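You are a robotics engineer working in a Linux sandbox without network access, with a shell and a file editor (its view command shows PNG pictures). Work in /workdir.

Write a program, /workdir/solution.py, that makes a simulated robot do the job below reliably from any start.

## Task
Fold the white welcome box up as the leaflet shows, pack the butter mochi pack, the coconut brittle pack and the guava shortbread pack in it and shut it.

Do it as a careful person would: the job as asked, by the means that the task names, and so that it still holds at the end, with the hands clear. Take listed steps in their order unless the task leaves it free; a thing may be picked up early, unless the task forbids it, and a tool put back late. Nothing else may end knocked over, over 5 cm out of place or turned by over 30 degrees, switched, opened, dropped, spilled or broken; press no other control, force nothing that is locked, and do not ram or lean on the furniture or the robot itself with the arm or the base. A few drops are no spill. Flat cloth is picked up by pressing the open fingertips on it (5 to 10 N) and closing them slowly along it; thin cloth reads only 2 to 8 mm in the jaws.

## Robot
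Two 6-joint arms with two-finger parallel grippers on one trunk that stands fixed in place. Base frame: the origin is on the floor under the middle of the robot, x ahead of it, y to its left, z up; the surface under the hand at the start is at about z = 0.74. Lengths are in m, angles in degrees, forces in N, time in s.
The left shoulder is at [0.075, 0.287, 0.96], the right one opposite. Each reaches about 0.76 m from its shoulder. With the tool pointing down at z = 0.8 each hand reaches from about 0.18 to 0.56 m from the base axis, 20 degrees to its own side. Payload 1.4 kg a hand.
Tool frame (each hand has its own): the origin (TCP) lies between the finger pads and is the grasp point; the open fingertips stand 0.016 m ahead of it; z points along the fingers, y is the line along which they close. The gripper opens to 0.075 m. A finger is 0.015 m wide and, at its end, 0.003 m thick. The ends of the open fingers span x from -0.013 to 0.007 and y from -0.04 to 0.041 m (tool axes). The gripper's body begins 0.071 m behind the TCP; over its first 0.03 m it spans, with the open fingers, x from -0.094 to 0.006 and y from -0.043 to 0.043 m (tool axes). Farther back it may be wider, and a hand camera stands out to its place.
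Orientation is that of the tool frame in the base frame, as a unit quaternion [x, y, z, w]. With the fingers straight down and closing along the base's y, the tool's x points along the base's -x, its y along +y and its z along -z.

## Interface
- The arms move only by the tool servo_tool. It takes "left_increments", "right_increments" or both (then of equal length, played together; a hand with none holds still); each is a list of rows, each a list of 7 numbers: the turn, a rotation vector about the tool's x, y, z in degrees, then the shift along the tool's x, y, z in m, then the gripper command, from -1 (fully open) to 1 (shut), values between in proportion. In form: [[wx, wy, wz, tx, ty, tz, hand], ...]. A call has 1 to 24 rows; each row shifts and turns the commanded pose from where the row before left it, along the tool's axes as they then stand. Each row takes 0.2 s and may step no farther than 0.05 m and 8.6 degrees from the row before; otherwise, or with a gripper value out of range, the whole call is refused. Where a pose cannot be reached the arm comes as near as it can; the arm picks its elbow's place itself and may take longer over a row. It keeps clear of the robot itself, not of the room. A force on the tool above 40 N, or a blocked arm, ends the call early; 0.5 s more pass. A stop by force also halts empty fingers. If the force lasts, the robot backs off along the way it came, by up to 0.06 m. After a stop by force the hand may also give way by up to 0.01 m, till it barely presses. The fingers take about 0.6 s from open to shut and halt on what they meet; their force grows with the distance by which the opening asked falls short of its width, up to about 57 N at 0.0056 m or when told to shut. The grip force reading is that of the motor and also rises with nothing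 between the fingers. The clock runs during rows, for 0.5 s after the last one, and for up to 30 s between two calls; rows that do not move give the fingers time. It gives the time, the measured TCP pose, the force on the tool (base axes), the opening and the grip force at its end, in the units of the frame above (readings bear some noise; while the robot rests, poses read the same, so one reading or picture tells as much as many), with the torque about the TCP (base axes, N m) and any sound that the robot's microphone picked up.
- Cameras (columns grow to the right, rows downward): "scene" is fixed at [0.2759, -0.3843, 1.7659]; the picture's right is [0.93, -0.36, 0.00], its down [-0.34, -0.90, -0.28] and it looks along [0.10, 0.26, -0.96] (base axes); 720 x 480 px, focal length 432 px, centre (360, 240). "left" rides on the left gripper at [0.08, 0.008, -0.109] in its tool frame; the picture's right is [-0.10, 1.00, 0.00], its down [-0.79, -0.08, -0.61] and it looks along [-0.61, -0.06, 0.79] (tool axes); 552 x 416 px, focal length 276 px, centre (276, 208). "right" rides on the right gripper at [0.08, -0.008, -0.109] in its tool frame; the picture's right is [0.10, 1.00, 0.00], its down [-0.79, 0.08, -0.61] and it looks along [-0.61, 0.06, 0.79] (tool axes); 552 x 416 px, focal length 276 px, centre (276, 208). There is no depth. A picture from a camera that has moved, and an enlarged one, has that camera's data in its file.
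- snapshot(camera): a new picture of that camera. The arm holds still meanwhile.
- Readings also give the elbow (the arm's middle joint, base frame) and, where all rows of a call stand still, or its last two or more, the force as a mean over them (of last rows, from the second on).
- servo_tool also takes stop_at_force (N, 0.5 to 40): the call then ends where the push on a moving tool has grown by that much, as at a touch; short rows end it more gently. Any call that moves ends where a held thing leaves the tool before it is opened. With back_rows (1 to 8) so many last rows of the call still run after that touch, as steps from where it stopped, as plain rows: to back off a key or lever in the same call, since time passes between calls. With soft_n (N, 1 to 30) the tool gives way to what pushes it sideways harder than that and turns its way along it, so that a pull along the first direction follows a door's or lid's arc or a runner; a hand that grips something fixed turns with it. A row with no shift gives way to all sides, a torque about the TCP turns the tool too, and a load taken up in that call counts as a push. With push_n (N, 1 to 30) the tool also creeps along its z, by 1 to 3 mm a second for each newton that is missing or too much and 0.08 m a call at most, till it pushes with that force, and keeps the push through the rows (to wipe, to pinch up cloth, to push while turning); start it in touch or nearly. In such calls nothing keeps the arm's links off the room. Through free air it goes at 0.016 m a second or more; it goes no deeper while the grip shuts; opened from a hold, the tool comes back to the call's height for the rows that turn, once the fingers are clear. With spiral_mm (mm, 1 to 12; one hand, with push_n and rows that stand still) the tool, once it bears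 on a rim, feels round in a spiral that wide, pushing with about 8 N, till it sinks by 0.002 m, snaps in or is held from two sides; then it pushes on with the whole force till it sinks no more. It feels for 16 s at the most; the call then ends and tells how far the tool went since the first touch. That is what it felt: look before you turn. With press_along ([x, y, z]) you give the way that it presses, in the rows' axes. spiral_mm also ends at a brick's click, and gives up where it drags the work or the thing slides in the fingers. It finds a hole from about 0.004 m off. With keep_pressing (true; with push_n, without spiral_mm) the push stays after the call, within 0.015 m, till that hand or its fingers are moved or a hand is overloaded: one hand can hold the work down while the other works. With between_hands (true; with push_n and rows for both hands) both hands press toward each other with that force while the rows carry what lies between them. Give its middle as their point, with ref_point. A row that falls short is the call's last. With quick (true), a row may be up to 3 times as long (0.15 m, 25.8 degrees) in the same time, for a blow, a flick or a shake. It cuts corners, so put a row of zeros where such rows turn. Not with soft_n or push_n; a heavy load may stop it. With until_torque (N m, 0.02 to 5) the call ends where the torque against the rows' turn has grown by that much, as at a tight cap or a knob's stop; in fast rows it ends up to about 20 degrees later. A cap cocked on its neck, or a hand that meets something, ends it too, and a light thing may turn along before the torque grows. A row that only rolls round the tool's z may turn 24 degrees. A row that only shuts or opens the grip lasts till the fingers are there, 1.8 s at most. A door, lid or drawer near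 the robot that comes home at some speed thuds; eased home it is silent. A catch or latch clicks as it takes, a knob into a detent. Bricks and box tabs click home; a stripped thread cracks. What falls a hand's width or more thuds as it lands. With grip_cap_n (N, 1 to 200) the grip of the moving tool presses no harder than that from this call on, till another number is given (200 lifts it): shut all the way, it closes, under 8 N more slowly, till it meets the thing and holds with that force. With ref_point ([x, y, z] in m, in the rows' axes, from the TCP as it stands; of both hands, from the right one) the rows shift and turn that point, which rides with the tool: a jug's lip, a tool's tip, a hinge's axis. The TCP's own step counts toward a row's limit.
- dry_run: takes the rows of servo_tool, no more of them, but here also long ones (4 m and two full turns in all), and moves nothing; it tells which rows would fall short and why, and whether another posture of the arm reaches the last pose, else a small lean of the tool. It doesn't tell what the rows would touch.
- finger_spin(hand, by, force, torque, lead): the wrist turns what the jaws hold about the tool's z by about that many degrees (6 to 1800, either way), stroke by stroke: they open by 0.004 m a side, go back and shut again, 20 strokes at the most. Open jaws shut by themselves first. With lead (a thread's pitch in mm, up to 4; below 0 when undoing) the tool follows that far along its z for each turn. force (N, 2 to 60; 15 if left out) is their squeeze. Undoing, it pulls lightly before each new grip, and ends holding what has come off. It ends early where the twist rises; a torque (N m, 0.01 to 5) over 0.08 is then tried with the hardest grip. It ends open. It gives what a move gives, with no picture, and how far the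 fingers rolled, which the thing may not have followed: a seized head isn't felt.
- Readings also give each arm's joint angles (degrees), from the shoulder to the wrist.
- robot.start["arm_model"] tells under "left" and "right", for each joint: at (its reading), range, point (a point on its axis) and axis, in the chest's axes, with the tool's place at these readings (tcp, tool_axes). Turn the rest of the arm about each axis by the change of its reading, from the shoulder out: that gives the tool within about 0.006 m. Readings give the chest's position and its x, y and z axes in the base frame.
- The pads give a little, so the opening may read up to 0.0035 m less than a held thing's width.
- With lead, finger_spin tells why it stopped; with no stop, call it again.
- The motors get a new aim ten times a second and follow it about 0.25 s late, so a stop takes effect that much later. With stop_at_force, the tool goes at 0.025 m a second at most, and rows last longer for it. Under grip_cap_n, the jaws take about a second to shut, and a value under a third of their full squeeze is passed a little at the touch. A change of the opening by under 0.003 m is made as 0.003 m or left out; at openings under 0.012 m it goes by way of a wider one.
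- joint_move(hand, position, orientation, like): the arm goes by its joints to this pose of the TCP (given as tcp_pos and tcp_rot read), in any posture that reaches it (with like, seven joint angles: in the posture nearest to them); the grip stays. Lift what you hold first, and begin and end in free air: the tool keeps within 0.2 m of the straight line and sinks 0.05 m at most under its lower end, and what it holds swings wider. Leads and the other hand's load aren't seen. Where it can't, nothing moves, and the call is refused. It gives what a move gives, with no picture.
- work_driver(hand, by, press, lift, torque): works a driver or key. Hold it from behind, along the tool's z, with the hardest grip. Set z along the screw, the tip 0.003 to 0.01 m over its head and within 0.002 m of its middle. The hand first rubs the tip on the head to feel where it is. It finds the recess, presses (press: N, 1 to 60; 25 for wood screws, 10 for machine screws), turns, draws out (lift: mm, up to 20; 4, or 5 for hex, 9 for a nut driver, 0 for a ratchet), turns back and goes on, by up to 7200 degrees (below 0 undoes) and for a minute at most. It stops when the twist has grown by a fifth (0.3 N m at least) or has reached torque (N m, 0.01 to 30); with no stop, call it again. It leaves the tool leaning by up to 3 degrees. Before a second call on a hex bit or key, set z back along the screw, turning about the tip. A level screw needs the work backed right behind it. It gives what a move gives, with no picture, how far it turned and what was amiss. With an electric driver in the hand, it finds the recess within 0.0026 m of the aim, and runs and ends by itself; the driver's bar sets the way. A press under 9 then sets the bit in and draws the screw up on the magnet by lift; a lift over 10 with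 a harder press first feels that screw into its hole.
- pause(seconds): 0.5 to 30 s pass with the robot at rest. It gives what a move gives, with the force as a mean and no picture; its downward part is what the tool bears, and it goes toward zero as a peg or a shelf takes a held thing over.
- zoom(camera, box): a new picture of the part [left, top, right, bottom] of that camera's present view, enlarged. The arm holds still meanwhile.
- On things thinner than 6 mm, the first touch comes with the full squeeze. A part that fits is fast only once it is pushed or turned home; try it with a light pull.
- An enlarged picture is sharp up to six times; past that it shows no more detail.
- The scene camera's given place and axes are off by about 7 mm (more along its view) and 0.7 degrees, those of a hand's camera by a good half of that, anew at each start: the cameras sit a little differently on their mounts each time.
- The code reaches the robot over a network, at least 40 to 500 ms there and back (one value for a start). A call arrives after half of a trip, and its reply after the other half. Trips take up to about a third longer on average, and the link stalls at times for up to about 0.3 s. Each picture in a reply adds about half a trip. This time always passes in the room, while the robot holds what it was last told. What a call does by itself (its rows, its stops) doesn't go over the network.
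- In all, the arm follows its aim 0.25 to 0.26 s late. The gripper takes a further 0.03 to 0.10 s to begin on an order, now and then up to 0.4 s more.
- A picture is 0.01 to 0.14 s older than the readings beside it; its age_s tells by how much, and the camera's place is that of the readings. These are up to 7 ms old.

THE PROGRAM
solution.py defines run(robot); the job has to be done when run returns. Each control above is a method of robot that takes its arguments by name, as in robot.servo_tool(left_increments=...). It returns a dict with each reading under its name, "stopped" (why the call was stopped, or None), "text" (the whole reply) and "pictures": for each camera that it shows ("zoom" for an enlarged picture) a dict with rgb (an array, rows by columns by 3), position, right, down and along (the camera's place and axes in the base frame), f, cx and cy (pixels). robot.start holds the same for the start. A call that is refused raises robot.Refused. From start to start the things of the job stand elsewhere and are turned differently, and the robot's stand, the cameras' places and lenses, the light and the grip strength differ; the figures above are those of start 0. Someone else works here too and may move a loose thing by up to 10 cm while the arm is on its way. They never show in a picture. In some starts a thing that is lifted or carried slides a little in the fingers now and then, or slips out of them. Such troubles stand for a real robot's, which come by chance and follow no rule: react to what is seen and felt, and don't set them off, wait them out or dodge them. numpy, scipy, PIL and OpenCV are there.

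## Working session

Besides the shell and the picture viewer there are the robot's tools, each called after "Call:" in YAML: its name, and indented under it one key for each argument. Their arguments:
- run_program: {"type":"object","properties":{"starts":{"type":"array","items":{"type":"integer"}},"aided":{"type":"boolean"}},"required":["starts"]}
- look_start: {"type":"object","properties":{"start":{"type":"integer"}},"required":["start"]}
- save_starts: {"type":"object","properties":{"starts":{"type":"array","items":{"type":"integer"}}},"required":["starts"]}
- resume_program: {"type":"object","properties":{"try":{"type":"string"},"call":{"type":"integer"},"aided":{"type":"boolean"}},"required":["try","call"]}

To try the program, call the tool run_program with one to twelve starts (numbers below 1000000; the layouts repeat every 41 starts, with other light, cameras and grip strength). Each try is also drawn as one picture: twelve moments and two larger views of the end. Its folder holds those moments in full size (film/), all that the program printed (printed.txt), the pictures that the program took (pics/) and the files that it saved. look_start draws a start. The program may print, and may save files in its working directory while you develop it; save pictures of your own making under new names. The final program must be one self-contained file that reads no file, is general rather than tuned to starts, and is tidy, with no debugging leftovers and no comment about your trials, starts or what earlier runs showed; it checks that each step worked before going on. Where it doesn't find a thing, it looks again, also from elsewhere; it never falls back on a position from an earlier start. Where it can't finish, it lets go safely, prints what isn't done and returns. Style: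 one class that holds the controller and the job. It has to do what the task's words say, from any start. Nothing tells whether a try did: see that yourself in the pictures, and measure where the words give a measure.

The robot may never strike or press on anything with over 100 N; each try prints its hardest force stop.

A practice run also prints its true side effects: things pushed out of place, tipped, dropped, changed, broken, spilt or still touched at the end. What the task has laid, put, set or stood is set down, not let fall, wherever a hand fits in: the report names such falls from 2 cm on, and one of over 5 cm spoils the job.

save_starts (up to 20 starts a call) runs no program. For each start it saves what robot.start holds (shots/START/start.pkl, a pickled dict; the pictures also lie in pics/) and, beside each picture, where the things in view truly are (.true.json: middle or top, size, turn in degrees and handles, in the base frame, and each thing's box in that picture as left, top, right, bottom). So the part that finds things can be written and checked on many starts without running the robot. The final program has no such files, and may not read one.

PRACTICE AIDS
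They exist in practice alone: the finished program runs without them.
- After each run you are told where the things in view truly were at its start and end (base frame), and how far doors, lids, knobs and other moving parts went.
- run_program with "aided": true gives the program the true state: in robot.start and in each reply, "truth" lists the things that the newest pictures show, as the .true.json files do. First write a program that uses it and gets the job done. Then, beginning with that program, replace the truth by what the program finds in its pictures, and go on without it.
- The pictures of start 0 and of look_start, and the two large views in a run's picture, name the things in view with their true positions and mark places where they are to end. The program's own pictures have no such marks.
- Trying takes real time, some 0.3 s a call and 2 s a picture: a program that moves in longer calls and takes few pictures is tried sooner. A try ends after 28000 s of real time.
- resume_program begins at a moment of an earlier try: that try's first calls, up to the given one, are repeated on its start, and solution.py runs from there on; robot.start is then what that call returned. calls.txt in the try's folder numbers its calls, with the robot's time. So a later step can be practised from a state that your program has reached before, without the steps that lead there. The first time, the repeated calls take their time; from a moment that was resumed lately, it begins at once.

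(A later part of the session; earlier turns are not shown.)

```bash
cd /workdir; sed -n '/== reach_under/,$p' runs/090_start0/log.txt | cut -c1-1500
```

```text
== reach_under [597] t978 [0.39, -0.248] -175.0  fw=36 lbe=81 lfe=85 ls=84 rbe=84 rfe=85 rs=90
  Lr 0.82 (-7,-7,-2.3);1/1/1/1/0:90/w0/F21   Ll 0.83 (-8,-8,-2.1);1/2/1/1/49,2,2,89,84,86,85 d2 F-0; 61,4,3,89,84,87,85 d1 F2; 74,5,4,89,84,88,87 d1 F1; 89,5,4,89,84,90,90 d0 F1; 91,23,12,89,84,92,92 d3 F5; 91,61,11,89,84,100,97 d1 F4; 91,74,13,89,86,98,98 d6 F5; 90,82,11,89,88,91,97 d13 F6; 90,97,12,90,90,90,92 d14 F6; 90,98,26,90,90,90,91 d16 F6; 90,97,51,90,90,90,90 d11 F4; 88,97,55,90,90,90,90 d11 F2; 0:90,70,110,90,90,90,90/w10/F3 0:90,70,110,90,90,90,90/w10/F6 1:90,72,108,90,90,90,90/w10/F9 1:90,73,107,90,90,90,90/w10/F9 2:90,77,103,90,90,90,90/w10/F11  >>640 heard: click, click
3:90,80,100,90,90,90,90/w10/F14 
== roll_front [644] t1042 [0.39, -0.247] -175.0  fw=90 iw=99 lbe=81 lfe=90 ls=90 rbe=84 rfe=90 rs=90 wt=80
  Lr 0.67 (-6,-5,-2.3) iw=99-9;0/1/1/0/14:90,94,85,90,90,90,90/w0/F17 22:90,94,85,90,90,90,90/w0/F24   Lr 0.71 (-6,-4,-2.1);
== seat [666] t1073 [0.39, -0.247] -175.0  fw=89 iw=85 lbe=81 lfe=90 ls=90 rbe=84 rfe=90 rs=90 wt=94
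  Lr 0.75 (-6,-5,-2.3);1/1/1/1/<42,15,-1>  Lr 0.80 (-7,-8,-1.9) rs=90-1; Pc(563,21,159)e(-2,-8,-1) Pc(560,22,159)e(-5,-7,-1) Pb(438,156,178)e(0,-4,-1) Pc(568,17,159)e(2,-12,-1) Pc(569,20,161)e(3,-9,0) Pb(441,148,1)e(3,-12,1) Pg(390,12,58)e(5,-11,0)   butter mochi pack left [0, 0, 0] [441.1 148.7 181.2] [373.3 -92.  181.1];  Pb(438,154,177)e(0,-6,-2) Pg(381,21,56)e(-3,-2,-2)0/0/1/1/   held 43.4 4.7; 1/1/0/   w 43.4 F 7;   Ll 0.78 (-7,-9,-2.4); Pb(375,-90,179)e(-2,-6,-3) Pg(386,16,56)e(1,-7,-2)   [  49.2 -152.1]; 
   butter mochi pack right [0, 0, 0] [375.6 -90.8 180. ] [ 429.1 -207.3  180.6];  Pb(376,-88,179)e(-1,-4,-3) Pg(386,18,56)e(1,-5,-2)0/1/1/1/   held 43.7 4.3;   Lr 0.74 (-6,-9,-2.2);1/1/1/0/0/1/   w 43.7 F 0;   Lr 0.76 (-5,-9,-1.8); Pb(432,-194,2)e(-3,-6,-1)   [ -5.2 -47. ]; 
   coconut brittle pack left [24, 0, 0] [570.   20.7 162. ] [424.8 -92.  181.2];  Pc(562,18,159)e(-3,-11,-1)   coconut brittle pack left [24, 0, 0] [562.7  18.4 159.1] [424.8 -92.  181.2];  Pc(576,12,159)e(10,-17,-1)0/1/1/2/   held 39.7 3.9; 1/1/1/   w 39.7 F 6;   Ll 0.77 (-5,-11,-2.1); Pb(432,-199,179)e(-3,-11,-4) Pc(413,-93,1)e(-3,-8,-1)   coconut brittle pack right [0, 0, 0] [413.6 -93.6 181.3] [ 431.6 -261.   180.9];  Pc(415,-91,0)e(-1,-6,-2) Pb(433,-196,2)e(-2,-8,-1) Pg(387,17,56)e(2,-6,-2)1/1/1/1/   held 39.7 5.4;   Lr 0.74 (-4,-9,-2.0);0/0/1/1/2/1/   w 39.7 F -2;   Lr 0.80 (-4,-9,-2.1); Pc(432,-245,1)e(-5,-7,-1) Pb(432,-194,1)e(-3,-7,-2)   [-3.3  3.4]; 
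   guava shortbread pack right [0, 0, 0] [387.2  17.7 236.5] [ 432.7 -300.8  180.9];  Pg(388,17,56)e(3,-6,-2)1/0/1/1/   held 41.8 5.8;   Lr 0.73 (-7,-8,-1.9);1/1/1/1/1/1/   w 41.8 F 2;   Lr 0.81 (-6,-8,-2.0); Pc(431,-243,1)e(-5,-7,-1) Pb(431,-192,1)e(-4,-5,-2) Pg(430,-292,1)e(-7,-6,-1)   [-2.4 51.5]; 

== pack [832] t1363 [0.433, -0.233] -177.0  fw=89 iw=85 lbe=81 lfe=90 ls=90 rbe=84 rfe=90 rs=90 wt=94
  Lr 0.79 (-5,-5,-1.9);1/0/0/1/<-23,114,-1>  Lr 0.84 (-2,-5,-2.3) rs=90-0;  Lr 0.82 (-6,-8,-1.8);0/1/1/0/   lid flap (0, 1) ease 4.4 up 0.5; -3:0/w52/F21 -3:0/w52/F22 -3:0/w52/F22 -3:0/w46/F25<0,-2,0> -3:0/w46/F23 99:44/w36/F21<0,2,0>   Lr 0.78 (-3,-9,-2.5) lf=21-3;
  Lr 0.82 (-4,-8,-2.0);0/1/1/1/   lid flap (0, 1) ease 4.5 up -0.5; 0:21/w75/F19 0:21/w75/F23 0:21/w75/F24 0:21/w66/F24 0:22/w66/F24 99:118/w30/F23   Lr 0.77 (-4,-8,-1.3) lf=68-2;

== fold_flap [902] t1471 [0.41, -0.119] -179.0  fw=89 iw=85 lbe=81 lfe=90 ls=90 lf=68 rbe=84 rfe=90 rs=90 wt=94
  Lr 0.74 (-4,-9,-1.3);1/1/0/1/   left lid wing (0, -1) ease 4.3 up -1.1; -3:0/w51/F21 -3:0/w51/F22 -3:0/w51/F23 -3:0/w44/F24 -3:1/w44/F24 99:42/w36/F19<-2,1,-2>   Lr 0.76 (-3,-7,-1.2) llw=20+10;
  Lr 0.68 (-2,-6,-1.1) llw=20+9;1/1/1/1/   left lid wing (0, -1) ease 4.4 up -0.9; 0:20/w75/F21 0:20/w75/F22 0:20/w75/F23 0:20/w65/F23 0:21/w65/F24 99:160/w9/F18   Lr 0.75 (-4,-7,-1.3) llw=91-2;
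  Lr 0.79 (-0,-5,-1.3);1/2/1/1/<33,2,2>  Lr 0.84 (-3,-8,-2.0) rs=91-4;  Lr 0.86 (-4,-10,-2.2);1/1/2/1/   right lid wing (0, 1) ease 4.4 up 0.9; -3:0/w52/F8 -3:0/w52/F24 -3:0/w52/F24 -3:0/w50/F25 -3:0/w49/F26 99:0/w36/F19   Lr 0.82 (-2,-9,-1.4) rlw=0-4;
  Lr 0.85 (-5,-10,-1.2);1/1/1/1/   right lid wing (0, 1) ease 4.4 up 1.2; -3:0/w52/F7 -3:0/w52/F24 -3:0/w52/F26 -3:0/w48/F23 -3:0/w48/F23 99:1/w32/F17   Lr 0.85 (-2,-9,-1.6) rlw=1-5;
  Lr 0.85 (-3,-10,-1.6);0/1/1/1/   right lid wing (0, 1) ease 4.4 up 1.5; -3:1/w52/F7 -3:1/w52/F23 -3:1/w52/F25 -3:1/w45/F20 -3:1/w44/F26 99:36/w36/F18   Lr 0.85 (-2,-10,-1.9) rlw=16-4;
  Lr 0.83 (-2,-10,-2.1);1/0/0/1/   right lid wing (0, 1) ease 4.4 up 1.1; 0:16/w75/F7 0:16/w74/F21 0:16/w74/F22 0:16/w65/F22 0:18/w64/F27 0:18/w64/F26 99:66/w44/F18   Lr 0.85 (-2,-9,-1.8) rlw=34-2;
  Lr 0.83 (-3,-10,-1.7);2/1/1/0/   right lid wing (0, 1) ease 4.5 up 1.2; 0:34/w75/F11 0:34/w75/F22 0:34/w75/F22 0:34/w66/F21 0:44/w57/F21 0:60/w48/F24 0:73/w39/F26 0:86/w31/F25 0:90/w30/F26 99:134/w20/F21   Lr 0.85 (-2,-10,-2.0) rlw=77+13;

== fold_wings [1108] t1796 [0.441, -0.115] -178.0  fw=89 iw=85 lbe=81 lfe=90 llw=90 ls=90 lf=68 rbe=84 rfe=90 rlw=77 rs=91 wt=94
  Ll 0.76 (-6,-7,-1.4) rlw=77+13;1/2/1/0/-0,0,68,77,90 d1 F2; -0,0,68,77,90 d1 F1;    lean 45;   Lr 0.68 (-3,-10,-1.5) rlw=77+13;2/1/1/1/4,-0,68,89,90 d3 F-4<0,2,0>; 10,3,68,90,90 d7 F-4<-1,2,-1>; 22,13,68,90,90 d5 F0<2,2,1>; 27,32,68,89,90 d1 F0; 55,22,68,88,90 d4 F1<-1,2,-1>; 70,20,68,88,90 d2 F1; 46,28,68,89,90 d7 F1<3,-1,1>; 34,18,68,89,90 d3 F1<-1,-5,0>;   Lr 0.77 (-3,-8,-1.4) bw=27+7 l=9-9 rlw=77+13;
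== raise_lid [1142] t1855 [0.443, -0.114] -178.0  bw=27 fw=89 iw=86 lbe=83 lfe=90 llw=90 ls=90 l=9 lf=68 rbe=84 rfe=90 rlw=77 rs=90 wt=93
27,9,68,77,90 d5 F-2; 27,9,68,77,90 d2 F-2; 35,13,68,77,90 d2 F0; 45,15,68,77,90 d1 F-0; 54,18,68,77,90 d2 F-2; 63,20,68,77,90 d1 F0; 73,23,68,77,90 d1 F-0; 83,23,68,77,90 d2 F-0; 90,27,68,77,90 d3 F2; 90,39,68,77,90 d1 F1; 91,42,68,76,90 d9 F17<0,4,0>; 91,42,68,75,90 d16 F28<-1,4,0>;  >>1156 stopped in row 2 (right hand): the force on the tool passed its limit at 48 N 
91,42,68,74,90 d33 F10<-5,4,-1>; 
== swing_lid [1157] t1878 [0.437, -0.102] -179.0  bw=91 fw=89 iw=91 lbe=98 lfe=90 llw=90 ls=89 l=42 lf=68 rbe=99 rfe=90 rlw=74 rs=89 wt=88
  Ll 0.66 (34,-34,-2.1) rbe=98-13 lbe=98-17 iw=91-8 l=42+50 rlw=74+16;91,42,106,74,90 d27 F-2; 90,42,136,74,90 d9 F6; 90,43,130,75,90 d10 F14;  [1164] t1890 [0.438, -0.103] 180.0  bw=90 fw=89 iw=91 lbe=90 lfe=90 llw=90 ls=89 l=43 lf=130 rbe=90 rfe=90 rlw=75 rs=89 wt=88
51,23,74,75,90 d3 F1<4,-7,-4>; 52,23,74,75,90 d2 F2; 56,23,74,75,90 d5 F-2; 61,22,74,75,90 d2 F-3<0,5,1>;  [1169] t1897 [0.441, -0.104] 178.0  bw=61 fw=89 iw=91 lbe=88 lfe=90 llw=90 ls=89 l=22 lf=74 rbe=87 rfe=90 rlw=75 rs=89 wt=88
61,22,74,75,90 d1 F-2; 62,22,74,75,90 d2 F-1; 62,22,74,75,90 d2 F0; 62,22,74,75,90 d3 F0; 62,22,74,75,90 d4 F1; 62,22,74,75,90 d3 F0; 62,22,74,75,90 d3 F1;  [1179] t1909 [0.441, -0.104] 178.0  bw=62 fw=89 iw=91 lbe=88 lfe=90 llw=90 ls=89 l=22 lf=74 rbe=87 rfe=90 rlw=75 rs=89 wt=88
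  Ll 0.82 (-2,-3,-1.9) iw=91-8 bw=55+35 l=21+69 rlw=75+15 lf=74+14;
== shut_lid [1189] t1953 [0.44, -0.104] 178.0  bw=55 fw=89 iw=91 lbe=86 lfe=90 llw=90 ls=89 l=21 lf=74 rbe=86 rfe=90 rlw=75 rs=89 wt=88
```

```bash
cd /workdir; ls runs | tail -32; for d in runs/08[4-9]_*; do echo "#### $d"; sed -n '/== reach_under/,/== seat/p' $d/log.txt | grep -v '^== reach' | cut -c1-1400 | sed 's/.*88,9[0-9],[234][0-9],9[0-9],90,9[01],9[01] d[0-9]* F[-0-9]*;//' | cut -c1-520; done
```

```text
080_start5
081_start5
082_start5
083_start0
083_start2
083_start5
083_start6
084_start0
084_start2
084_start5
084_start6
085_start0
085_start18
085_start2
085_start5
085_start6
085_start9
086_start0
086_start2
086_start5
086_start6
086_start9
087_start0
087_start2
087_start5
087_start6
088_start0
089_start0
090_start0
090_start2
090_start5
090_start6
#### runs/084_start0
#### runs/084_start2
  Lr 0.73 (3,-2,0.5) lfe=-44+136 lbe=-45+109;0/1/2/2/0:82/w0/F35    pitch 0;   Ll 0.72 (1,-4,0.3) lfe=-44+135 lbe=-45+109;   pitch 0;    pitch 0; 1/1/1/0/   pitch 0; 47,2,2,82,88,93,-44 d4 F-1; 60,3,3,82,88,93,-44 d2 F-3; 74,4,3,82,88,93,-44 d2 F0; 86,7,5,82,88,93,-59 d2 F2; 92,19,12,82,86,107,-72 d1 F4; 93,48,13,82,85,120,-71 d1 F5; 93,66,12,82,85,120,-71 d3 F4; 93,68,11,82,85,120,-71 d11 F10; 92,73,11,84,85,121,-70 d17 F17; 92,82,12,91,85,124,-69 d23 F26; 92,84,11,92,85,124,-69 d26 F32;  >>733 stopped in row 1 (l
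92,84,11,92,85,123,-70 d42 F15; 0:91,93,0,92,85,114,-69/w9/F20 1:91,93,0,92,85,114,-69/w9/F23 
== roll_front [739] t1194 [0.404, -0.101] 178.0  fw=52 lbe=-45 lfe=-46 ls=85 rbe=89 rfe=94 rs=82 wt=54
<-2,1,0>  Lr 0.42 (9,57,0.1) lfe=-46+136 lbe=-45+109 fw=52+39 wt=54+36 iw=1+84;  Lr 0.59 (3,-2,0.3) lfe=-46+137 lbe=-45+109 fw=52+37 wt=54+36 iw=1+85;1/2/1/3/FAIL the right hand found nothing under it
#### runs/084_start5
#### runs/084_start6
#### runs/085_start0
#### runs/085_start18
 89,97,60,90,90,90,90 d17 F4; 0:90,70,110,90,90,90,90/w10/F2 1:90,72,108,90,90,90,90/w9/F15 
== roll_front [541] t866 [0.396, -0.27] 177.0  fw=90 iw=103 lbe=88 lfe=90 ls=90 rbe=82 rfe=90 rs=90 wt=76
  Lr 0.66 (-7,-0,0.3) wt=76+15 iw=103-16; >>549 right : row 1 (row 1: the arm would meet the other arm; short by 0.009 m and 0.0 degrees)
3/ >>550 right : row 1 (row 1: the arm would meet the other arm; short by 0.01 m and 0.0 degrees)
3/ >>551 right : row 1 (row 1: the arm would meet the other arm; short by 0.011 m and 0.0 degrees)
3/3/FAIL the right hand found nothing under it
#### runs/085_start2
#### runs/085_start5
#### runs/085_start6
 >>531 right : row 2 (row 2: the arm would meet the other arm; short by 0.006 m and 5.0 degrees)
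  Lr 0.82 (5,5,0.4) rs=89+5;101/ >>540 right : row 1 (row 1: the arm would meet the other arm; short by 0.01 m and 7.0 degrees)
101/ >>541 right : row 1 (row 1: the arm would meet the other arm; short by 0.011 m and 7.0 degrees)
101/101/FAIL the right hand found nothing under it
#### runs/085_start9
#### runs/086_start0
#### runs/086_start2
#### runs/086_start5
#### runs/086_start6
#### runs/086_start9
#### runs/087_start0
 89,97,58,90,90,90,90 d12 F1; 0:90,70,110,90,90,90,90/w9/F2 1:90,71,109,90,90,90,90/w9/F16<-1,2,1> 
== roll_front [562] t933 [0.395, -0.241] -178.0  fw=90 iw=103 lbe=82 lfe=90 ls=90 rbe=85 rfe=90 rs=90 wt=76
  Lr 0.67 (-4,-5,-2.2) wt=76+14 iw=103-17;1/1/1/1/ >>579 heard: click, click
14:90,94,86,90,90,90,90/w0/F18 22:90,94,86,90,90,90,90/w0/F24   Lr 0.68 (-5,-6,-2.2);
== seat [586] t966 [0.395, -0.241] -178.0  fw=89 iw=86 lbe=82 lfe=90 ls=90 rbe=85 rfe=90 rs=90 wt=93
#### runs/087_start2
  Lr 0.62 (7,-1,-0.5) ls=83+7;1/1/0/1/0:89/w0/F21   Ll 0.75 (6,-1,-0.2) ls=83+7;1/1/1/1/46,2,1,89,83,86,83 d2 F1; 59,3,2,89,83,87,84 d2 F-1; 72,4,3,89,83,88,86 d2 F-1; 87,4,3,89,83,89,89 d2 F1; 91,17,12,89,83,92,92 d2 F4; 91,47,12,88,83,99,95 d2 F4; 91,68,12,88,85,100,98 d3 F5; 91,77,11,88,87,92,98 d10 F6; 89,97,12,90,90,90,91 d10 F5; 89,98,30,90,90,90,90 d14 F6; 89,98,49,90,90,90,90 d12 F5; 89,97,59,90,90,90,90 d11 F4; 0:90,70,109,90,90,90,90/w10/F6 1:90,71,109,90,90,90,90/w10/F17 
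== roll_front [590] t1042 [0.411, -0.106] -179.0  fw=90 iw=108 lbe=85 lfe=90 ls=90 rbe=85 rfe=90 rs=90 wt=70
  Lr 0.56 (4,-8,-0.1) fw=51+38 wt=53+37 iw=64+21;  Lr 0.69 (2,-6,0.5) fw=51+42 wt=53+37 iw=64+21;0/1/0/1/14:51,51,71,90,90,89,89/w0/F15 22:52,46,76,90,90,92,92/w0/F22 FAIL the front wall's tabs did not click home
#### runs/087_start5
 88,97,53,90,90,90,90 d11 F2; 89,97,57,90,90,90,90 d10 F1; 0:90,71,109,90,90,90,90/w10/F1<-1,2,0> 1:90,71,109,90,90,90,90/w10/F14 
== roll_front [600] t844 [0.412, -0.194] 177.0  fw=90 iw=104 lbe=86 lfe=90 ls=90 rbe=81 rfe=90 rs=90 wt=75
  Lr 0.69 (-5,2,0.4) rfe=90-7 wt=75+15 iw=104-18;1/1/1/0/ >>617 heard: click, click
14:90,84,95,90,90,90,90/w0/F14 22:90,94,86,90,90,90,90/w0/F21   Lr 0.76 (-5,2,0.2) rfe=90-7;
== seat [624] t872 [0.412, -0.194] 177.0  fw=89 iw=86 lbe=86 lfe=90 ls=90 rbe=81 rfe=90 rs=90 wt=93
#### runs/087_start6
 88,98,54,92,90,90,90 d8 F5; 89,98,61,92,90,90,90 d8 F4; 0:90,71,109,92,90,90,90/w10/F5  >>615 heard: click, click
1:90,80,100,92,90,90,90/w10/F15  >>616 stopped in row 1 (left hand): the force on the tool passed its limit at 40 N 

== roll_front [618] t885 [0.392, -0.142] 179.0  fw=90 iw=99 lbe=84 lfe=90 ls=90 rbe=84 rfe=90 rs=92 wt=80
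  Lr 0.69 (5,3,0.2) rfe=90-8 wt=80+8 iw=99-16;0/2/1/2/FAIL the right hand found nothing under it
#### runs/088_start0
#### runs/089_start0sed: can't read runs/088_start0/log.txt: No such file or directory
sed: can't read runs/089_start0/log.txt: No such file or directory
```

```bash
cd /workdir; for s in 5 0 6; do echo "#### $s"; sed -n '/== calibrate/,/== fold_sides/p' runs/090_start$s/log.txt | sed 's/ *L[lr] 0\.[0-9]* ([-0-9,.]*)/ L/g; s/;[0-9/]*\/ /; /g' | cut -c1-330; done
```

```text
#### 5
== calibrate [41] t107 [0.519, -0.19] 170.0  
 Pg(576,86,172)e(-6,3,0) Pc(570,186,171)e(-6,3,0) Pg(575,89,172)e(-7,6,0) Pc(569,188,170)e(-7,5,0) Pb(424,139,1)e(-6,5,0)   row -0.1899840620980106; L;1/1/1/0/0:0/w74/F26<-66,1,6> L; L;   right side (0, -1) ease 4.5 up 1.7; -3:0/w61/F5 -3:0/w61/F22 -3:0/w61/F23 -3:0/w52/F22 -3:0/w51/F26 -3:1/w51/F26 99:37/w44/F24 L rs=13-1;
 L;   right side (0, -1) ease 4.6 up 1.4; 0:13/w75/F10 0:13/w75/F21 0:13/w75/F23 0:13/w66/F23 0:14/w63/F24 0:15/w63/F25 99:50/w47/F21<5,-1,0> L rs=25-3;
 L;   right side (0, -1) ease 4.5 up 1.4; 0:25/w75/F10 0:25/w75/F20 0:25/w75/F22 0:25/w66/F23 0:26/w61/F25 0:28/w60/F25 99:84/w42/F25 L rs=46-0;
 L;   right side (0, -1) ease 4.5 up 1.5; 0:46/w75/F12 0:46/w75/F20 0:46/w75/F23 13:56/w62/F25 22:69/w58/F26<-2,0,0> 30:80/w54/F26 32:88/w43/F25<2,0,0> 32:99/w33/F24 32:113/w22/F22 32:128/w13/F21 32:132/w11/F22 99:133/w11/F22 L rs=77+0;
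 L;0/1/1/1/<-56,-1,3> L rs=77-1; L;   left side (0, 1) ease 4.3 up 0.6; -3:0/w61/F22 -3:0/w61/F23 -3:0/w61/F24 -3:0/w53/F23 -3:1/w53/F24 99:14/w41/F15<-5,-1,1> L ls=14+0;
 L;   left side (0, 1) ease 4.3 up 0.3; 0:14/w75/F20 0:14/w74/F23 0:14/w74/F23 0:14/w66/F23 0:15/w66/F24 99:57/w43/F18<-21,-4,1> L ls=32+16;
 L rs=76-5 ls=32+11;   left side (0, 1) ease 4.4 up 0.9; 0:32/w75/F20 0:32/w75/F22 0:32/w75/F24 13:49/w63/F24 22:55/w59/F21<-2,0,0> 30:60/w54/F15<-4,-1,1> 38:62/w49/F16<-8,-1,0> 44:60/w43/F18<-10,-2,1> 44:64/w37/F27 44:66/w35/F32 44:70/w29/F38 99:70/w29/F36 <-4,-1,0> L ls=38+8;
 L ls=38+7;0/0/1/1/<54,9,-4> L rs=77-3 ls=38+5; L;   left side (0, 1) ease 4.4 up 0.5; 0:38/w74/F22 0:38/w74/F24 0:38/w74/F23  >>317 stopped in row 2 (right hand): the force on the tool passed its limit at 40 N 
14:39/w62/F2<-3,0,0> 22:56/w57/F22<-3,-1,0> 31:62/w52/F21<-3,0,0> 40:67/w47/F19<-4,0,0> 44:66/w40/F21<-10,-2,1> 44:71/w32/F34 44:75/w30/F37 44:76/w28/F33 99:76/w28/F34 <-5,-2,1> L ls=43-1;
 L;0/1/0/1/<27,6,-2> L rs=77-1; L;   left side (0, 1) ease 4.4 up 0.2; 0:43/w75/F21 0:43/w75/F23 0:43/w75/F25 14:57/w62/F25 22:70/w57/F24 31:80/w53/F20 40:92/w48/F17 44:109/w37/F18 44:126/w23/F18<-2,0,1>  >>374 stopped in row 2 (right hand): the held thing left the tool
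44:124/w13/F6<-5,0,0> 44:135/w12/F25<-7,-1,1> 99:135/w12/F27 <-11,-6,1> L ls=78+0;

== fold_sides [382] t546 [0.376, -0.198] -178.0  ls=78 rs=76
#### 0
== calibrate [40] t116 [0.503, -0.211] 170.0  
 Pc(562,19,159)e(-3,-10,-1) Pc(560,22,159)e(-5,-7,-1) Pb(438,156,178)e(0,-4,-1) Pc(567,17,159)e(1,-12,-1) Pc(570,20,161)e(4,-9,0) Pb(440,148,1)e(2,-12,1) Pg(423,2,90)e(5,-11,0)   row -0.24142790462386188; L;0/1/1/2/0:0/w75/F26<-48,-15,2> L; L;   right side (0, -1) ease 4.5 up 1.8; -3:0/w61/F10 -3:0/w61/F25 -3:0/w61/F24 -3:0/w53/
 L;   right side (0, -1) ease 4.5 up 2.1; -3:5/w61/F13 -3:5/w61/F21 -3:5/w61/F24 -3:5/w52/F22<-2,0,0> -3:6/w52/F26 99:40/w44/F16<5,0,0> L rs=19-3;
 L;   right side (0, -1) ease 4.5 up 2.2; 0:19/w75/F12 0:19/w75/F23 0:19/w75/F22 0:19/w66/F25 0:19/w62/F25 0:20/w62/F26 99:54/w45/F15<9,-2,-1> L rs=28-2;
 L;   right side (0, -1) ease 4.6 up 1.7; 0:28/w75/F11 0:28/w75/F21 0:28/w75/F24 0:28/w67/F22 0:29/w61/F24 0:30/w61/F26 99:87/w39/F19 L rs=48+0;
 L;   right side (0, -1) ease 4.6 up 1.5; 0:48/w75/F13 0:48/w75/F21 0:48/w75/F22 13:55/w64/F23 22:69/w59/F22 30:79/w55/F23 32:87/w46/F20 32:98/w34/F17<6,0,-1> 32:110/w23/F20<3,0,0> 32:122/w14/F19 32:124/w11/F20<3,0,0> 99:124/w11/F21 <-2,0,0> L rs=72+1;
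 L;1/1/1/1/<-72,-8,11> L rs=72-0; L;   left side (0, 1) ease 4.3 up 0.1; -3:0/w60/F19 -3:0/w60/F21 -3:0/w60/F23 -3:0/w52/F22 -3:1/w51/F23 99:15/w38/F18<-7,-2,1> <-2,-1,0> L ls=15+1;
 L;   left side (0, 1) ease 4.4 up 0.3; 0:15/w74/F16 0:15/w74/F20 0:15/w74/F21 0:15/w65/F24 0:16/w63/F23 0:17/w63/F23 99:59/w43/F19<-18,-4,2> <-3,-1,0> L ls=32+16;
 L ls=32+16;0/0/1/1/<31,9,-1> L rs=72-4 ls=32+16; L rs=72-32 ls=32+16; L rs=72-31 ls=32+14;   left side (0, 1) ease 4.4 up -0.3; 0:32/w74/F16 0:32/w74/F21 0:32/w74/F22 13:32/w62/F23 22:43/w59/F20<-2,0,0>  >>317 stopped in row 2 (right hand): the force on the tool passed its limit at 40 N 
30:32/w55/F4<-2,0,0> 39:32/w48/F18<-8,-2,1> 44:32/w42/F21<-2,-1,0> 44:32/w28/F23 44:32/w15/F22 44:32/w11/F23<-2,0,0> 99:32/w11/F23 <-6,-3,1> L rs=72-31 ls=32+38; L rs=72-31 ls=32-0;
 L rs=72-30;1/1/1/0/0:72/w75/F19<21,5,-1> L rs=72-30; L rs=72-30;   left side (0, 1) ease 4.4 up -1.4; 0:32/w75/F25 0:32/w75/F24 0:32/w75/F25 0:32/w65/F24 0:45/w56/F25 0:59/w46/F28 0:72/w37/F26 0:83/w27/F25 0:90/w24/F25 99:127/w20/F18<-5,-3,1> <-4,-2,0> L rs=72-30 ls=73+0;

== fold_sides [382] t650 [0.394, -0.241] -175.0  ls=73 rs=72
#### 6
== calibrate [40] t108 [0.404, -0.141] 162.0  
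 Pc(513,185,100)e(-2,4,0) Pg(403,198,19)e(-2,4,0) Pc(511,186,101)e(-4,5,0) Pb(317,172,99)e(26,34,-1)   row -0.13843908796565257; L;   right side (0, -1) ease 4.6 up 2.9; -3:0/w60/F11 -3:0/w60/F21 -3:0/w60/F23 -3:-0/w52/F24<-3,1,0> -3:0/w52/F24 99:13/w38/F19<3,-1,0>  >>71 stopped in row 2 (right hand): the force on the tool passe
<5,-4,-1> L rs=13-3;
 L;   right side (0, -1) ease 4.5 up 0.4; 0:13/w74/F24 0:13/w74/F24 0:13/w74/F25 0:13/w66/F24 0:14/w66/F26 99:53/w49/F20<7,-3,0> L rs=27-3;
 L;   right side (0, -1) ease 4.5 up -0.0; 0:27/w75/F24 0:27/w75/F26 0:27/w75/F24 0:27/w65/F23 0:28/w63/F26 0:29/w63/F27 99:90/w41/F20 L rs=50-2;
 L;   right side (0, -1) ease 4.5 up 0.5; 0:50/w74/F22 0:50/w74/F25 0:50/w74/F25 13:58/w64/F23 22:71/w59/F24 30:84/w54/F21 32:95/w45/F22 32:108/w34/F20 32:121/w24/F22 32:136/w15/F20<5,0,0> 32:139/w12/F23 99:141/w12/F23 L rs=81+1;
 L;1/0/1/0/<-26,2,19> L rs=81+0; L;   left side (0, 1) ease 4.2 up -0.2; -3:0/w61/F19 -3:0/w61/F22 -3:0/w61/F22 -3:-0/w52/F24<2,1,0> -3:1/w52/F25 99:17/w39/F20<-3,-1,0> L ls=17+1;
 L;   left side (0, 1) ease 4.3 up 0.0; 0:17/w75/F20 0:17/w75/F22 0:17/w75/F23 0:17/w67/F22 0:18/w63/F23 0:19/w63/F25 99:63/w43/F21<-12,-1,1> L ls=35-1;
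 L;   left side (0, 1) ease 4.3 up 0.8; 0:35/w74/F20 0:35/w74/F20 0:35/w75/F22 0:35/w66/F24<2,0,-1> 0:41/w57/F24 0:54/w49/F24 0:66/w40/F25 0:77/w31/F26 0:88/w22/F25 99:128/w19/F20 L ls=74+0;

== fold_sides [270] t424 [0.385, -0.147] -180.0  ls=74 rs=81
```

```bash
cd /workdir/dev; sed -n 130,386p eyes.py; cat t_look.py t_merit.py t_loose.py
```

```text
            count, out = int(np.linalg.norm(b - a) / gap), unit([b[1] - a[1], a[0] - b[0]])
            for i in range(count):
                point = a + (b - a) * (i + 0.5) / count
                on = [k for k, pin, way in hinges if abs((point - pin) @ way) < 0.5 and abs(out @ way) > 0.99]
                rows.append((PANELS.index(name), *point + 0.35 * out, *out, max(on + [-1])))
    rows = np.array(rows, float)
    return rows[:, 0].astype(int), rows[:, 1:3], rows[:, 3:5], rows[:, 5].astype(int)


def hull_lines(name):
    hull = cv2.convexHull(outline(name).astype(np.float32))[:, 0].astype(float)
    out = np.array([unit((b[1] - a[1], a[0] - b[0])) for a, b in zip(hull, np.roll(hull, -1, 0))])
    return out, np.sum(out * hull, 1)


RIM_PANEL, RIM_PLACE, RIM_OUT, RIM_CREASE = rim_points()
HULLS = [hull_lines(name) for name in PANELS]
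CARRIED = np.array([[crease in chain(name) for crease in CREASES] for name in PANELS])


# -------------------------------------------------------------------- pictures (lengths in mm)

def make_view(picture, gripper):
    """A picture's brightness and blueness, the parts of it that the dark robot hides, and its camera."""
    rgb = cv2.GaussianBlur(np.array(picture["rgb"], np.float32), (0, 0), 0.8) + 6
    light, blue = np.log(rgb.mean(2)), np.log(2 * rgb[..., 2] / (rgb[..., 0] + rgb[..., 1]))
    dark = (light < np.percentile(light, 85) - 0.9).astype(np.uint8)
    blind = cv2.dilate(cv2.morphologyEx(dark, cv2.MORPH_OPEN, np.ones((7, 7))), np.ones((3, 3)))
    if gripper:
        blind[300:] = 1
    axes = np.array([picture[key] for key in ("right", "down", "along")]).T
    return dict(rgb=rgb, light=light, blue=blue, blind=blind, f=float(picture["f"]),
                middle=np.array([picture["cx"], picture["cy"]]) - 0.5,
                eye=np.array(picture["position"]) / MM, rot=Rotation.from_matrix(axes).as_matrix())


def displaced(view, error):
    """The view with its camera shifted and turned about its pivot."""
    rot = spin(error[3:])
    return {**view, "eye": view["pivot"] + error[:3] + rot @ (view["eye"] - view["pivot"]),
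            "rot": rot @ view["rot"], "pivot": view["pivot"] + error[:3]}


def pixels(view, points):
    local = (points - view["eye"]) @ view["rot"]
    return view["middle"] + view["f"] * local[..., :2] / np.maximum(local[..., 2:], 1)


def sample(image, at, outside=None):
    at = at.astype(np.float32)
    if outside is None:
        return cv2.remap(image, at[..., 0], at[..., 1], cv2.INTER_LINEAR, borderMode=cv2.BORDER_REPLICATE)
    return cv2.remap(image, at[..., 0], at[..., 1], cv2.INTER_NEAREST, borderValue=outside)


def crossings(rots, shifts, eye, points):
    """For each panel and point: how far beyond the point the line of sight meets the panel (nan: nowhere)."""
    beyond = np.full((len(rots), len(points)), np.nan)
    length = np.linalg.norm(points - eye, axis=1)
    for k, (rot, shift, (out, limit)) in enumerate(zip(rots, shifts, HULLS)):
        start, ray = (eye - shift) @ rot, (points - eye) @ rot
        share = (CARD * (start[2] > CARD / 2) - start[2]) / (ray[:, 2] + 1e-9)
        inside = np.all((start[:2] + share[:, None] * ray[:, :2]) @ out.T < limit, 1) & (share > 0)
        beyond[k, inside] = ((share - 1) * length)[inside]
    return beyond


def rims(view, shape, panels=None, anywhere=False):
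    """The rim points of these panels that no other panel hides, with their places and normals in the picture."""
    rots, shifts = layout(shape)
    inner = np.einsum("ki,ki->k", view["eye"] - shifts, rots[:, :, 2]) > CARD / 2
    wanted = (RIM_CREASE < 0) | (shape[3:][RIM_CREASE] > 35) & ~inner[RIM_PANEL]
    index = np.flatnonzero(wanted & (True if panels is None else panels[RIM_PANEL]))
    own = RIM_PANEL[index]
    points = np.einsum("nij,nj->ni", rots[own], np.c_[RIM_PLACE[index], CARD * inner[own]]) + shifts[own]
    out = np.einsum("nij,nj->ni", rots[own][:, :, :2], RIM_OUT[index])
    at = pixels(view, points)
    tangent = pixels(view, points + np.cross(rots[own][:, :, 2], out)) - at
    scale = np.linalg.norm(tangent, axis=1) + 1e-9
    normal = tangent[:, ::-1] * [1, -1] / scale[:, None]
    facing = np.sum(normal * (pixels(view, points + out) - at), 1)
    rim = dict(panel=own, points=points, at=at, normal=normal * np.sign(facing)[:, None], weight=np.minimum(scale, 1))
    keep = ((points - view["eye"]) @ view["rot"][:, 2] > 30) & (np.abs(facing) > 0.05 * scale)
    if not anywhere:
        keep &= np.all((at > 4) & (at < np.array(view["blind"].shape[::-1]) - 5), 1)
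        keep[keep] = view["blind"][tuple((at - 4 * rim["normal"])[keep].round().astype(int).T[::-1])] == 0
    rim = {key: value[keep] for key, value in rim.items()}
    others = np.arange(len(PANELS))[:, None] != rim["panel"]
    beside = rim["points"] + 2 * rim["normal"] @ view["rot"][:, :2].T
    rim["backed"] = np.any(others & (crossings(rots, shifts, view["eye"], beside) > -4), 0)
    keep = ~np.any(others & (crossings(rots, shifts, view["eye"], rim["points"]) < -1), 0)
    return {key: value[keep] for key, value in rim.items()}


def rim_likeness(light, blue, backed):
    """How plainly these steps in brightness and blueness show the white card's rim; 1 is just plain."""
    return np.maximum(blue, 0) / 0.03 + np.where(backed, np.abs(light), np.maximum(light, -0.3 * light)) / 0.1


def squash(likeness):
    return likeness ** 2 / (1 + likeness ** 2)


def matches(view, rim, reach):
    """For each rim point: how many pixels outward the picture shows a rim, and how well that fits (0 to 1)."""
    offsets, normal = np.arange(-reach, reach + 0.1, 0.5), rim["normal"][:, None]
    if not len(normal):
        return np.zeros(0), np.zeros(0)
    grid = rim["at"][:, None] + normal * offsets[:, None]
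    steps = [sum(sign * sample(view[channel], grid + side * normal[..., ::-1] * [1, -1] - 1.2 * sign * normal)
                 for side in (-2, 0, 2) for sign in (1, -1)) / 3 for channel in ("light", "blue")]
    likeness = rim_likeness(*steps, rim["backed"][:, None])
    peak = (likeness >= np.roll(likeness, 1, 1)) & (likeness > np.roll(likeness, -1, 1)) & (abs(offsets) < reach)
    peak &= sample(view["blind"], grid - 4 * normal, 1) == 0
    merit = squash(likeness) * peak * np.exp(-0.5 * (offsets / (0.6 * reach)) ** 2)
    return offsets[merit.argmax(1)], merit.max(1)


def agreement(view, shape, panels=None):
    """How many rim points of these panels the picture bears out, and how many are in view."""
    rim = rims(view, shape, panels)
    return matches(view, rim, 4)[1] @ rim["weight"], rim["weight"].sum()


def breadth(view, shape, name):
    """How broad a panel shows in the picture, in pixels. Seen edge-on, one line passes for all its rims."""
    rot, shift = (part[PANELS.index(name)] for part in layout(shape))
    return min(cv2.minAreaRect(pixels(view, np.insert(outline(name), 2, 0, 1) @ rot.T + shift).astype(np.float32))[1])


def slopes(view, shape, rim):
    """Pixels across each rim point per unit of the shape, and per unit of the camera's error."""
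    rots, shifts = layout(shape)
    points = rim["points"]
    local = (points - view["eye"]) @ view["rot"]
    pull = np.c_[rim["normal"], -np.sum(rim["normal"] * local[:, :2], 1) / local[:, 2]]
    pull = view["f"] * pull / local[:, 2:] @ view["rot"].T
    axes = np.einsum("kij,kj->ki", rots[1:], [(c[2][1], -c[2][0], 0) for c in CREASES.values()])
    pins = np.einsum("kij,kj->ki", rots[1:], [(*c[1], CARD / 2) for c in CREASES.values()]) + shifts[1:]
    folds = np.einsum("nki,ni->nk", np.cross(axes, points[:, None] - pins), pull) * CARRIED[rim["panel"]]
    yaw = np.sum(np.cross(UP, points - shifts[0]) * pull, 1)
    return np.c_[pull[:, :2], np.radians(np.c_[yaw, folds]), -pull, np.radians(np.cross(pull, points - view["pivot"]))]


def refine(view, shape, spread, reaches=(8, 6, 4, 3, 3), panels=None):
    """Moves the box and the camera, each within its spread, till the rims lie on those in the picture.

    Gives the shape, the view with its camera put right, and the information matrix of both."""
    prior, stiffness = np.r_[shape, np.zeros(6)], np.r_[spread, view["spread"]] ** -2.0
    x = prior.copy()
    for reach in reaches:
        seen = displaced(view, x[-6:])
        rim = rims(seen, x[:-6], panels)
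        rows, (gaps, merit) = slopes(seen, x[:-6], rim), matches(seen, rim, reach)
        step, width = np.zeros(len(x)), reach / 2
        for _ in range(6):
            trust = 0.3 * merit ** 2 * rim["weight"] / (1 + ((gaps - rows @ step) / width) ** 2) ** 2
            information = np.diag(stiffness) + rows.T @ (rows * trust[:, None])
            step = np.linalg.solve(information, stiffness * (prior - x) + rows.T @ (trust * gaps))
            width = max(1.2, 0.7 * width)
        x += step
    return x[:-6], displaced(view, x[-6:]), information


def rim_maps(view, slack):
    """For 16 directions: how much each pixel, give or take the slack, looks like a rim that faces that way."""
    light, blue = (np.stack(np.gradient(view[channel])[::-1], -1) * -2.4 for channel in ("light", "blue"))
    maps, blind = [], cv2.dilate(view["blind"], np.ones((7, 7)))
    for angle in np.arange(16) * 22.5:
        normal, tangent = np.float32([cos(angle), sin(angle)]), np.float32([-sin(angle), cos(angle)])
        likeness = (rim_likeness(light @ normal, blue @ normal, False)
                    - 1.5 * rim_likeness(light @ tangent, np.abs(blue @ tangent), True))
        score = squash(np.maximum(cv2.blur(likeness, (3, 3)), 0)) * (blind == 0)
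        score = cv2.blur(cv2.dilate(score, np.ones((2 * slack + 1,) * 2)), (slack | 1,) * 2)
        score -= np.where(blind, score, cv2.blur(score, (41, 41)))
        maps.append(np.pad(score[1:-1, 1:-1], 1))
    return np.array(maps)


def search(view, shape, reach, swing, gap, panels=None, count=3):
    """The best few shapes among those with the box shifted and turned this far, tried on a grid."""
    xs, ys = (np.arange(-r, r + 0.1, gap) for r in np.broadcast_to(reach, 2))
    grid = np.stack(np.meshgrid(xs, ys, [0.0], indexing="ij"), -1).reshape(-1, 3)
    yaws = shape[2] + np.linspace(-swing, swing, 2 * int(np.ceil(swing / (0.4 * gap))) + 1)
    scores = np.zeros((len(yaws), len(grid)))
    maps = rim_maps(view, int(np.ceil(0.5 * gap * view["f"] / np.linalg.norm(view["eye"] - [*shape[:2], TABLE / MM]))))
    for score, yaw in zip(scores, yaws):
        rim = {key: value[::3] for key, value in rims(view, np.r_[shape[:2], yaw, shape[3:]], panels, True).items()}
        way = np.round(np.degrees(np.arctan2(*rim["normal"].T[::-1])) / 22.5).astype(int) % 16
        at = np.clip(pixels(view, rim["points"] + grid[:, None]), 0, np.array(maps.shape[:0:-1]) - 1).round().astype(int)
        score += maps[way, at[..., 1], at[..., 0]] @ rim["weight"]
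    shapes = []
    for _ in range(count):
        i, k = np.unravel_index(scores.argmax(), scores.shape)
        shapes.append(np.r_[shape[:2] + grid[k, :2], yaws[i], shape[3:]])
        scores[max(i - 2, 0):i + 3, np.linalg.norm(grid - grid[k], axis=1) < 2.5 * gap] = -np.inf
    return shapes


def fingertip(light, near):
    """The pixel of the tip of the dark finger that points up the picture near this place."""
    x, y = np.round(near).astype(int)
    patch = cv2.resize(np.exp(light[y - 24:y + 26, x - 24:x + 25]), None, fx=4, fy=4, interpolation=cv2.INTER_CUBIC)
    level = (np.percentile(patch[-16:], 10) + np.median(patch[:80])) / 2
    label = cv2.connectedComponents((patch < level).astype(np.uint8))[1]
    rows, columns = np.nonzero(label == np.bincount(label[-1], label[-1] > 0).argmax())
    return np.array([x - 24 + (columns[rows < rows.min() + 14].mean() - 1.5) / 4, y - 24 + (rows.min() - 2) / 4])


def pack_corners(name, place):
    """The corners (mm) of a pack that lies at this place: x, y and the direction of its length."""
    width, length, height = PACKS[name][0]
    corners = [(x * length / 2, y * width / 2, z) for z in (0, height) for x, y in ((1, 1), (-1, 1), (-1, -1), (1, -1))]
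    return corners @ turn(UP, place[2]).T + [*place[:2], TABLE / MM + CARD / 3]


def outside(corners, points):
    """How far the points lie outside the convex hull of these corners, in the plane."""
    hull = corners[cv2.convexHull(corners.astype(np.float32), returnPoints=False)[:, 0]]
    out = (np.roll(hull, -1, 0) - hull)[:, ::-1] * [1, -1]
    out /= np.linalg.norm(out, axis=1)[:, None] + 1e-9
    return np.max(points @ out.T - np.sum(out * hull, 1), 1)


def find_pack(view, name):
    """The place of a pack on the desk or in the box, and how well its outline fits the picture (0 to 1)."""
    (_, _, height), tint, least = PACKS[name]
    chroma = np.log(view["rgb"][..., ::2] / view["rgb"][..., 1:2])
    chroma -= np.median(chroma[view["light"] > np.percentile(view["light"], 70)], 0)
    along, across = np.moveaxis(chroma @ np.array([tint, (-tint[1], tint[0])]).T / np.dot(tint, tint), -1, 0)
    mask = ((along > least) & (np.abs(across) < 0.1 + 0.3 * along)).astype(np.uint8)
    mask = cv2.morphologyEx(cv2.medianBlur(mask, 3), cv2.MORPH_CLOSE, np.ones((5, 5)))
    best = None, 0.0
    for contour in cv2.findContours(mask, cv2.RETR_EXTERNAL, cv2.CHAIN_APPROX_NONE)[0]:
        if len(contour) < 40:
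            continue
        seen = cv2.fillConvexPoly(np.zeros_like(mask), cv2.convexHull(contour), 1)
        edge = cv2.findContours(seen, cv2.RETR_EXTERNAL, cv2.CHAIN_APPROX_NONE)[0][0][:, 0].astype(float)
        rays = np.c_[(edge - view["middle"]) / view["f"], np.ones(len(edge))] @ view["rot"].T
        ground = view["eye"] + rays * (TABLE / MM + 0.7 * height - view["eye"][2]) / np.minimum(rays[:, 2:], -0.05)
        middle, sides, yaw = cv2.minAreaRect(ground[:, :2].astype(np.float32))
        aslant = np.linalg.norm(middle - view["eye"][:2]) > 1.5 * (view["eye"][2] - TABLE / MM)
        if aslant or not (180 < middle[0] < 730 and -420 < middle[1] < 400 and 25 < min(sides) and 50 < max(sides) < 190):
            continue

        def gaps(place):
            """The coloured patch lies within the pack's outline, and fills it but for what is hidden or printed."""
            beyond = outside(pixels(view, pack_corners(name, place)), edge) + 0.4
            return np.r_[np.where(beyond > 0, 2, 0.7) * beyond, (place[:2] - middle) / 30]

        place = least_squares(gaps, [*middle, yaw + 90 * (sides[1] > sides[0])], loss="cauchy", f_scale=2).x
        hull = cv2.convexHull(pixels(view, pack_corners(name, place)).astype(np.float32))
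        fitted = cv2.fillConvexPoly(np.zeros_like(mask), hull.round().astype(np.int32), 1)
        share = np.sum(seen & fitted) / (max(cv2.contourArea(hull), fitted.sum()) + np.sum(seen > fitted))
        if share > best[1]:
            best = place, share
    return best
import sys,glob; sys.path.insert(0,'/workdir/dev')
from dbg import *
fs=sorted(glob.glob('/workdir/runs/%s*/look*.pkl'%sys.argv[1])); print([f[-8:-4] for f in fs]); ims=[]
for k in sys.argv[2:]:
    d=loadlook([f for f in fs if int(f[-8:-4])==int(k)][0]); sh=d['true'].copy(); sh[:3]=d['found'][:3]
    sh,seen,_=refine(d['view'],sh,np.r_[10,10,4,[.01]*14])
    ims.append(show(seen,sh,'%s %s'%(k,' '.join('%.0f'%a for a in sh[3:] if abs(a)>3))))
sheet(ims,3 if len(ims)>4 else 2)
from dbg import *
import sys
d=loadlook('/workdir/runs/%s/look%s.pkl'%tuple(sys.argv[1:3])); name=sys.argv[3]; k=list(CREASES).index(name)
sh=d['true'].copy(); sh[:3]=d['found'][:3]; sh,seen,_=refine(d['view'],sh,np.r_[10,10,4,[.01]*14]); print(d['true'][3+k])
for a in range(-60 if 'ear' in name else -4,140,4):
    sh[3+k]=a; m=np.array(PANELS)==name; g,t=agreement(seen,sh,m); print('%d:%.0f/%.0f b%.0f'%(a,g,t,breadth(seen,sh,name)),end='  ')
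print()
from dbg import *
import glob,sys,os
from arms import *
class K(Arms):
    def __init__(s): s.holder=None
n=0;E={}
for f in sorted(glob.glob('/workdir/runs/%s*/look*.pkl'%sys.argv[1])):
    d=pickle.load(open(f,'rb'))
    if not d['loose'] or d['true'] is None: continue
    d=loadlook(f); j=K(); j.shape=d['prior'].copy(); bad=np.abs(j.shape-d['true'])>15; bad[:3]=0
    for nm in d['loose']: bad[2+PANELS.index(nm)]=0
    j.shape[bad]=d['true'][bad]
    loose=[l for l in d['loose'] if len(d['loose'])==1 or 'front' not in l]
    for l in set(d['loose'])-set(loose): j.shape[2+PANELS.index(l)]=d['true'][2+PANELS.index(l)]
    sh,share=j.fit(d['view'],loose); n+=1
    for l in loose:
        k=2+PANELS.index(l); e=sh[k]-d['true'][k]; E.setdefault(l,[]).append(e)
        if abs(e)>6: print(f[14:24],f[-8:-4],l,'%.0f %+.0f (was %+.0f) %.2f'%(d['true'][k],e,d['found'][k]-d['true'][k],share))
print(n,{k:(len(v),np.median(v).round(1)) for k,v in E.items()})
```

```bash
cd /workdir/dev; timeout 500 python t_loose.py 090 2>&1 | tail -40 | cut -c1-200; ls ../runs/090_start0/look1[01]* | tail -12
```

```text
090_start0 0274 left side 32 +16 (was +16) 0.66
090_start0 0295 right side 72 -8 (was -32) 0.85
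090_start0 0328 left side 32 -14 (was +38) 0.82
090_start0 0932 left lid wing 20 +10 (was +10) 0.76
090_start0 1107 right lid wing 77 +13 (was +13) 0.85
090_start0 1141 back wall 27 +7 (was +7) 0.77
090_start0 1161 lid 42 +40 (was +50) 0.60
090_start0 1188 lid 21 +53 (was +69) 0.79
090_start2 0493 left front ear 83 +7 (was -1) 0.58
090_start5 0249 left side 32 +16 (was +16) 0.69
090_start5 0281 left side 38 +8 (was +8) 0.79
090_start5 0587 left front ear 82 +10 (was +8) 0.69
090_start6 0503 left front ear 83 +9 (was +9) 0.62
91 {'right side': (35, np.float64(-1.0)), 'left side': (21, np.float64(0.2)), 'right back ear': (8, np.float64(0.8)), 'left back ear': (9, np.float64(0.4)), 'right front ear': (4, np.float64(-0.4)), '
../runs/090_start0/look1027.pkl
../runs/090_start0/look1030.pkl
../runs/090_start0/look1052.pkl
../runs/090_start0/look1055.pkl
../runs/090_start0/look1078.pkl
../runs/090_start0/look1081.pkl
../runs/090_start0/look1107.pkl
../runs/090_start0/look1111.pkl
../runs/090_start0/look1121.pkl
../runs/090_start0/look1141.pkl
../runs/090_start0/look1161.pkl
../runs/090_start0/look1188.pkl
```

```bash
cd /workdir/dev; python t_look.py 090_start0 274 932 1107 1141 >/dev/null; python t_merit.py 090_start0 1107 "right lid wing"; python t_merit.py 090_start0 0274 "left side"; cat dbg.py
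```

```text
77.1
-4:8/29 b47  0:8/29 b47  4:8/29 b47  8:9/31 b46  12:11/35 b45  16:16/39 b44  20:20/38 b43  24:19/38 b41  28:10/38 b39  32:4/37 b37  36:4/36 b35  40:5/35 b33  44:5/35 b30  48:4/34 b27  52:3/32 b24  56:2/23 b21  60:2/16 b18  64:2/14 b14  68:3/14 b11  72:7/22 b7  76:27/28 b4  80:1/1 b0  84:37/46 b3  88:39/59 b7  92:35/60 b10  96:31/61 b13  100:30/62 b16  104:30/63 b19  108:30/63 b22  112:30/64 b25  116:31/65 b28  120:31/66 b30  124:31/66 b32  128:31/67 b34  132:32/68 b36  136:32/68 b37  
31.8
-4:0/27 b35  0:0/27 b36  4:11/27 b37  8:17/28 b38  12:22/28 b39  16:25/28 b40  20:26/28 b40  24:27/29 b41  28:27/29 b41  32:27/29 b41  36:27/30 b41  40:26/30 b40  44:22/30 b40  48:16/31 b39  52:3/31 b38  56:1/31 b36  60:0/32 b35  64:0/32 b33  68:0/32 b31  72:1/32 b29  76:1/33 b27  80:0/33 b24  84:1/33 b22  88:1/33 b19  92:0/34 b16  96:1/34 b13  100:1/34 b10  104:3/34 b6  108:8/34 b3  112:0/0 b1  116:16/64 b4  120:4/64 b7  124:4/64 b11  128:4/64 b14  132:5/64 b17  136:4/64 b21  
from eyes import *
import pickle,json,time
np.set_printoptions(precision=1,suppress=True,linewidth=200)
def show(view,shape,text=''):
    im=np.clip(view['rgb']-6,0,255)[...,::-1].astype('u1').copy(); rim=rims(view,shape)
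    for p,s in zip(rim['at'],matches(view,rim,4)[1]): cv2.circle(im,tuple((p*8).astype(int).tolist()),7,(0,150,0) if s>0.5 else (0,0,255),-1,cv2.LINE_AA,3)
    cv2.putText(im,text,(4,im.shape[0]-8),0,0.55,(0,255,255),1); return im
def sheet(ims,cols,out='/workdir/pics/t.png',W=None):
    W=W or 1500//cols; H=W*3//4; o=[]
    for k,i in enumerate(ims):
        s=min(W/i.shape[1],H/i.shape[0]); i=cv2.resize(i,None,fx=s,fy=s,interpolation=cv2.INTER_AREA if s<1 else cv2.INTER_CUBIC)
        c=np.zeros((H,W,3),np.uint8); c[:i.shape[0],:i.shape[1]]=i[:H,:W]; o.append(c)
    while len(o)%cols: o.append(np.zeros_like(o[0]))
    cv2.imwrite(out,np.vstack([np.hstack(o[i:i+cols]) for i in range(0,len(o),cols)]))
def shot(n):
    st=pickle.load(open(f'/workdir/shots/{n}/start.pkl','rb')); T={}
    for c in ('scene','left','right'):
        for t in json.load(open(f'/workdir/shots/{n}/pics/000_{c}.true.json'))['things']: T[t['name'].replace('white welcome box','').strip() or 'box']=t
    return st,T
def loadpic(f):
    p=json.load(open(f[:-4]+'.json')); p['rgb']=cv2.imread(f)[...,::-1]; return p
def loadlook(f):
    d=pickle.load(open(f,'rb'))
    if 'view' in d: d['views']=[{**d['view'],'raw':d['rgb']}]
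    d['views']=[{**make_view(dict(rgb=v['raw'],right=v['rot'][:,0],down=v['rot'][:,1],along=v['rot'][:,2],position=v['eye']*MM,f=v['f'],cx=0,cy=0),'hand' in v),**v} for v in d['views']]
    d['view']=d['views'][0]; return d
```

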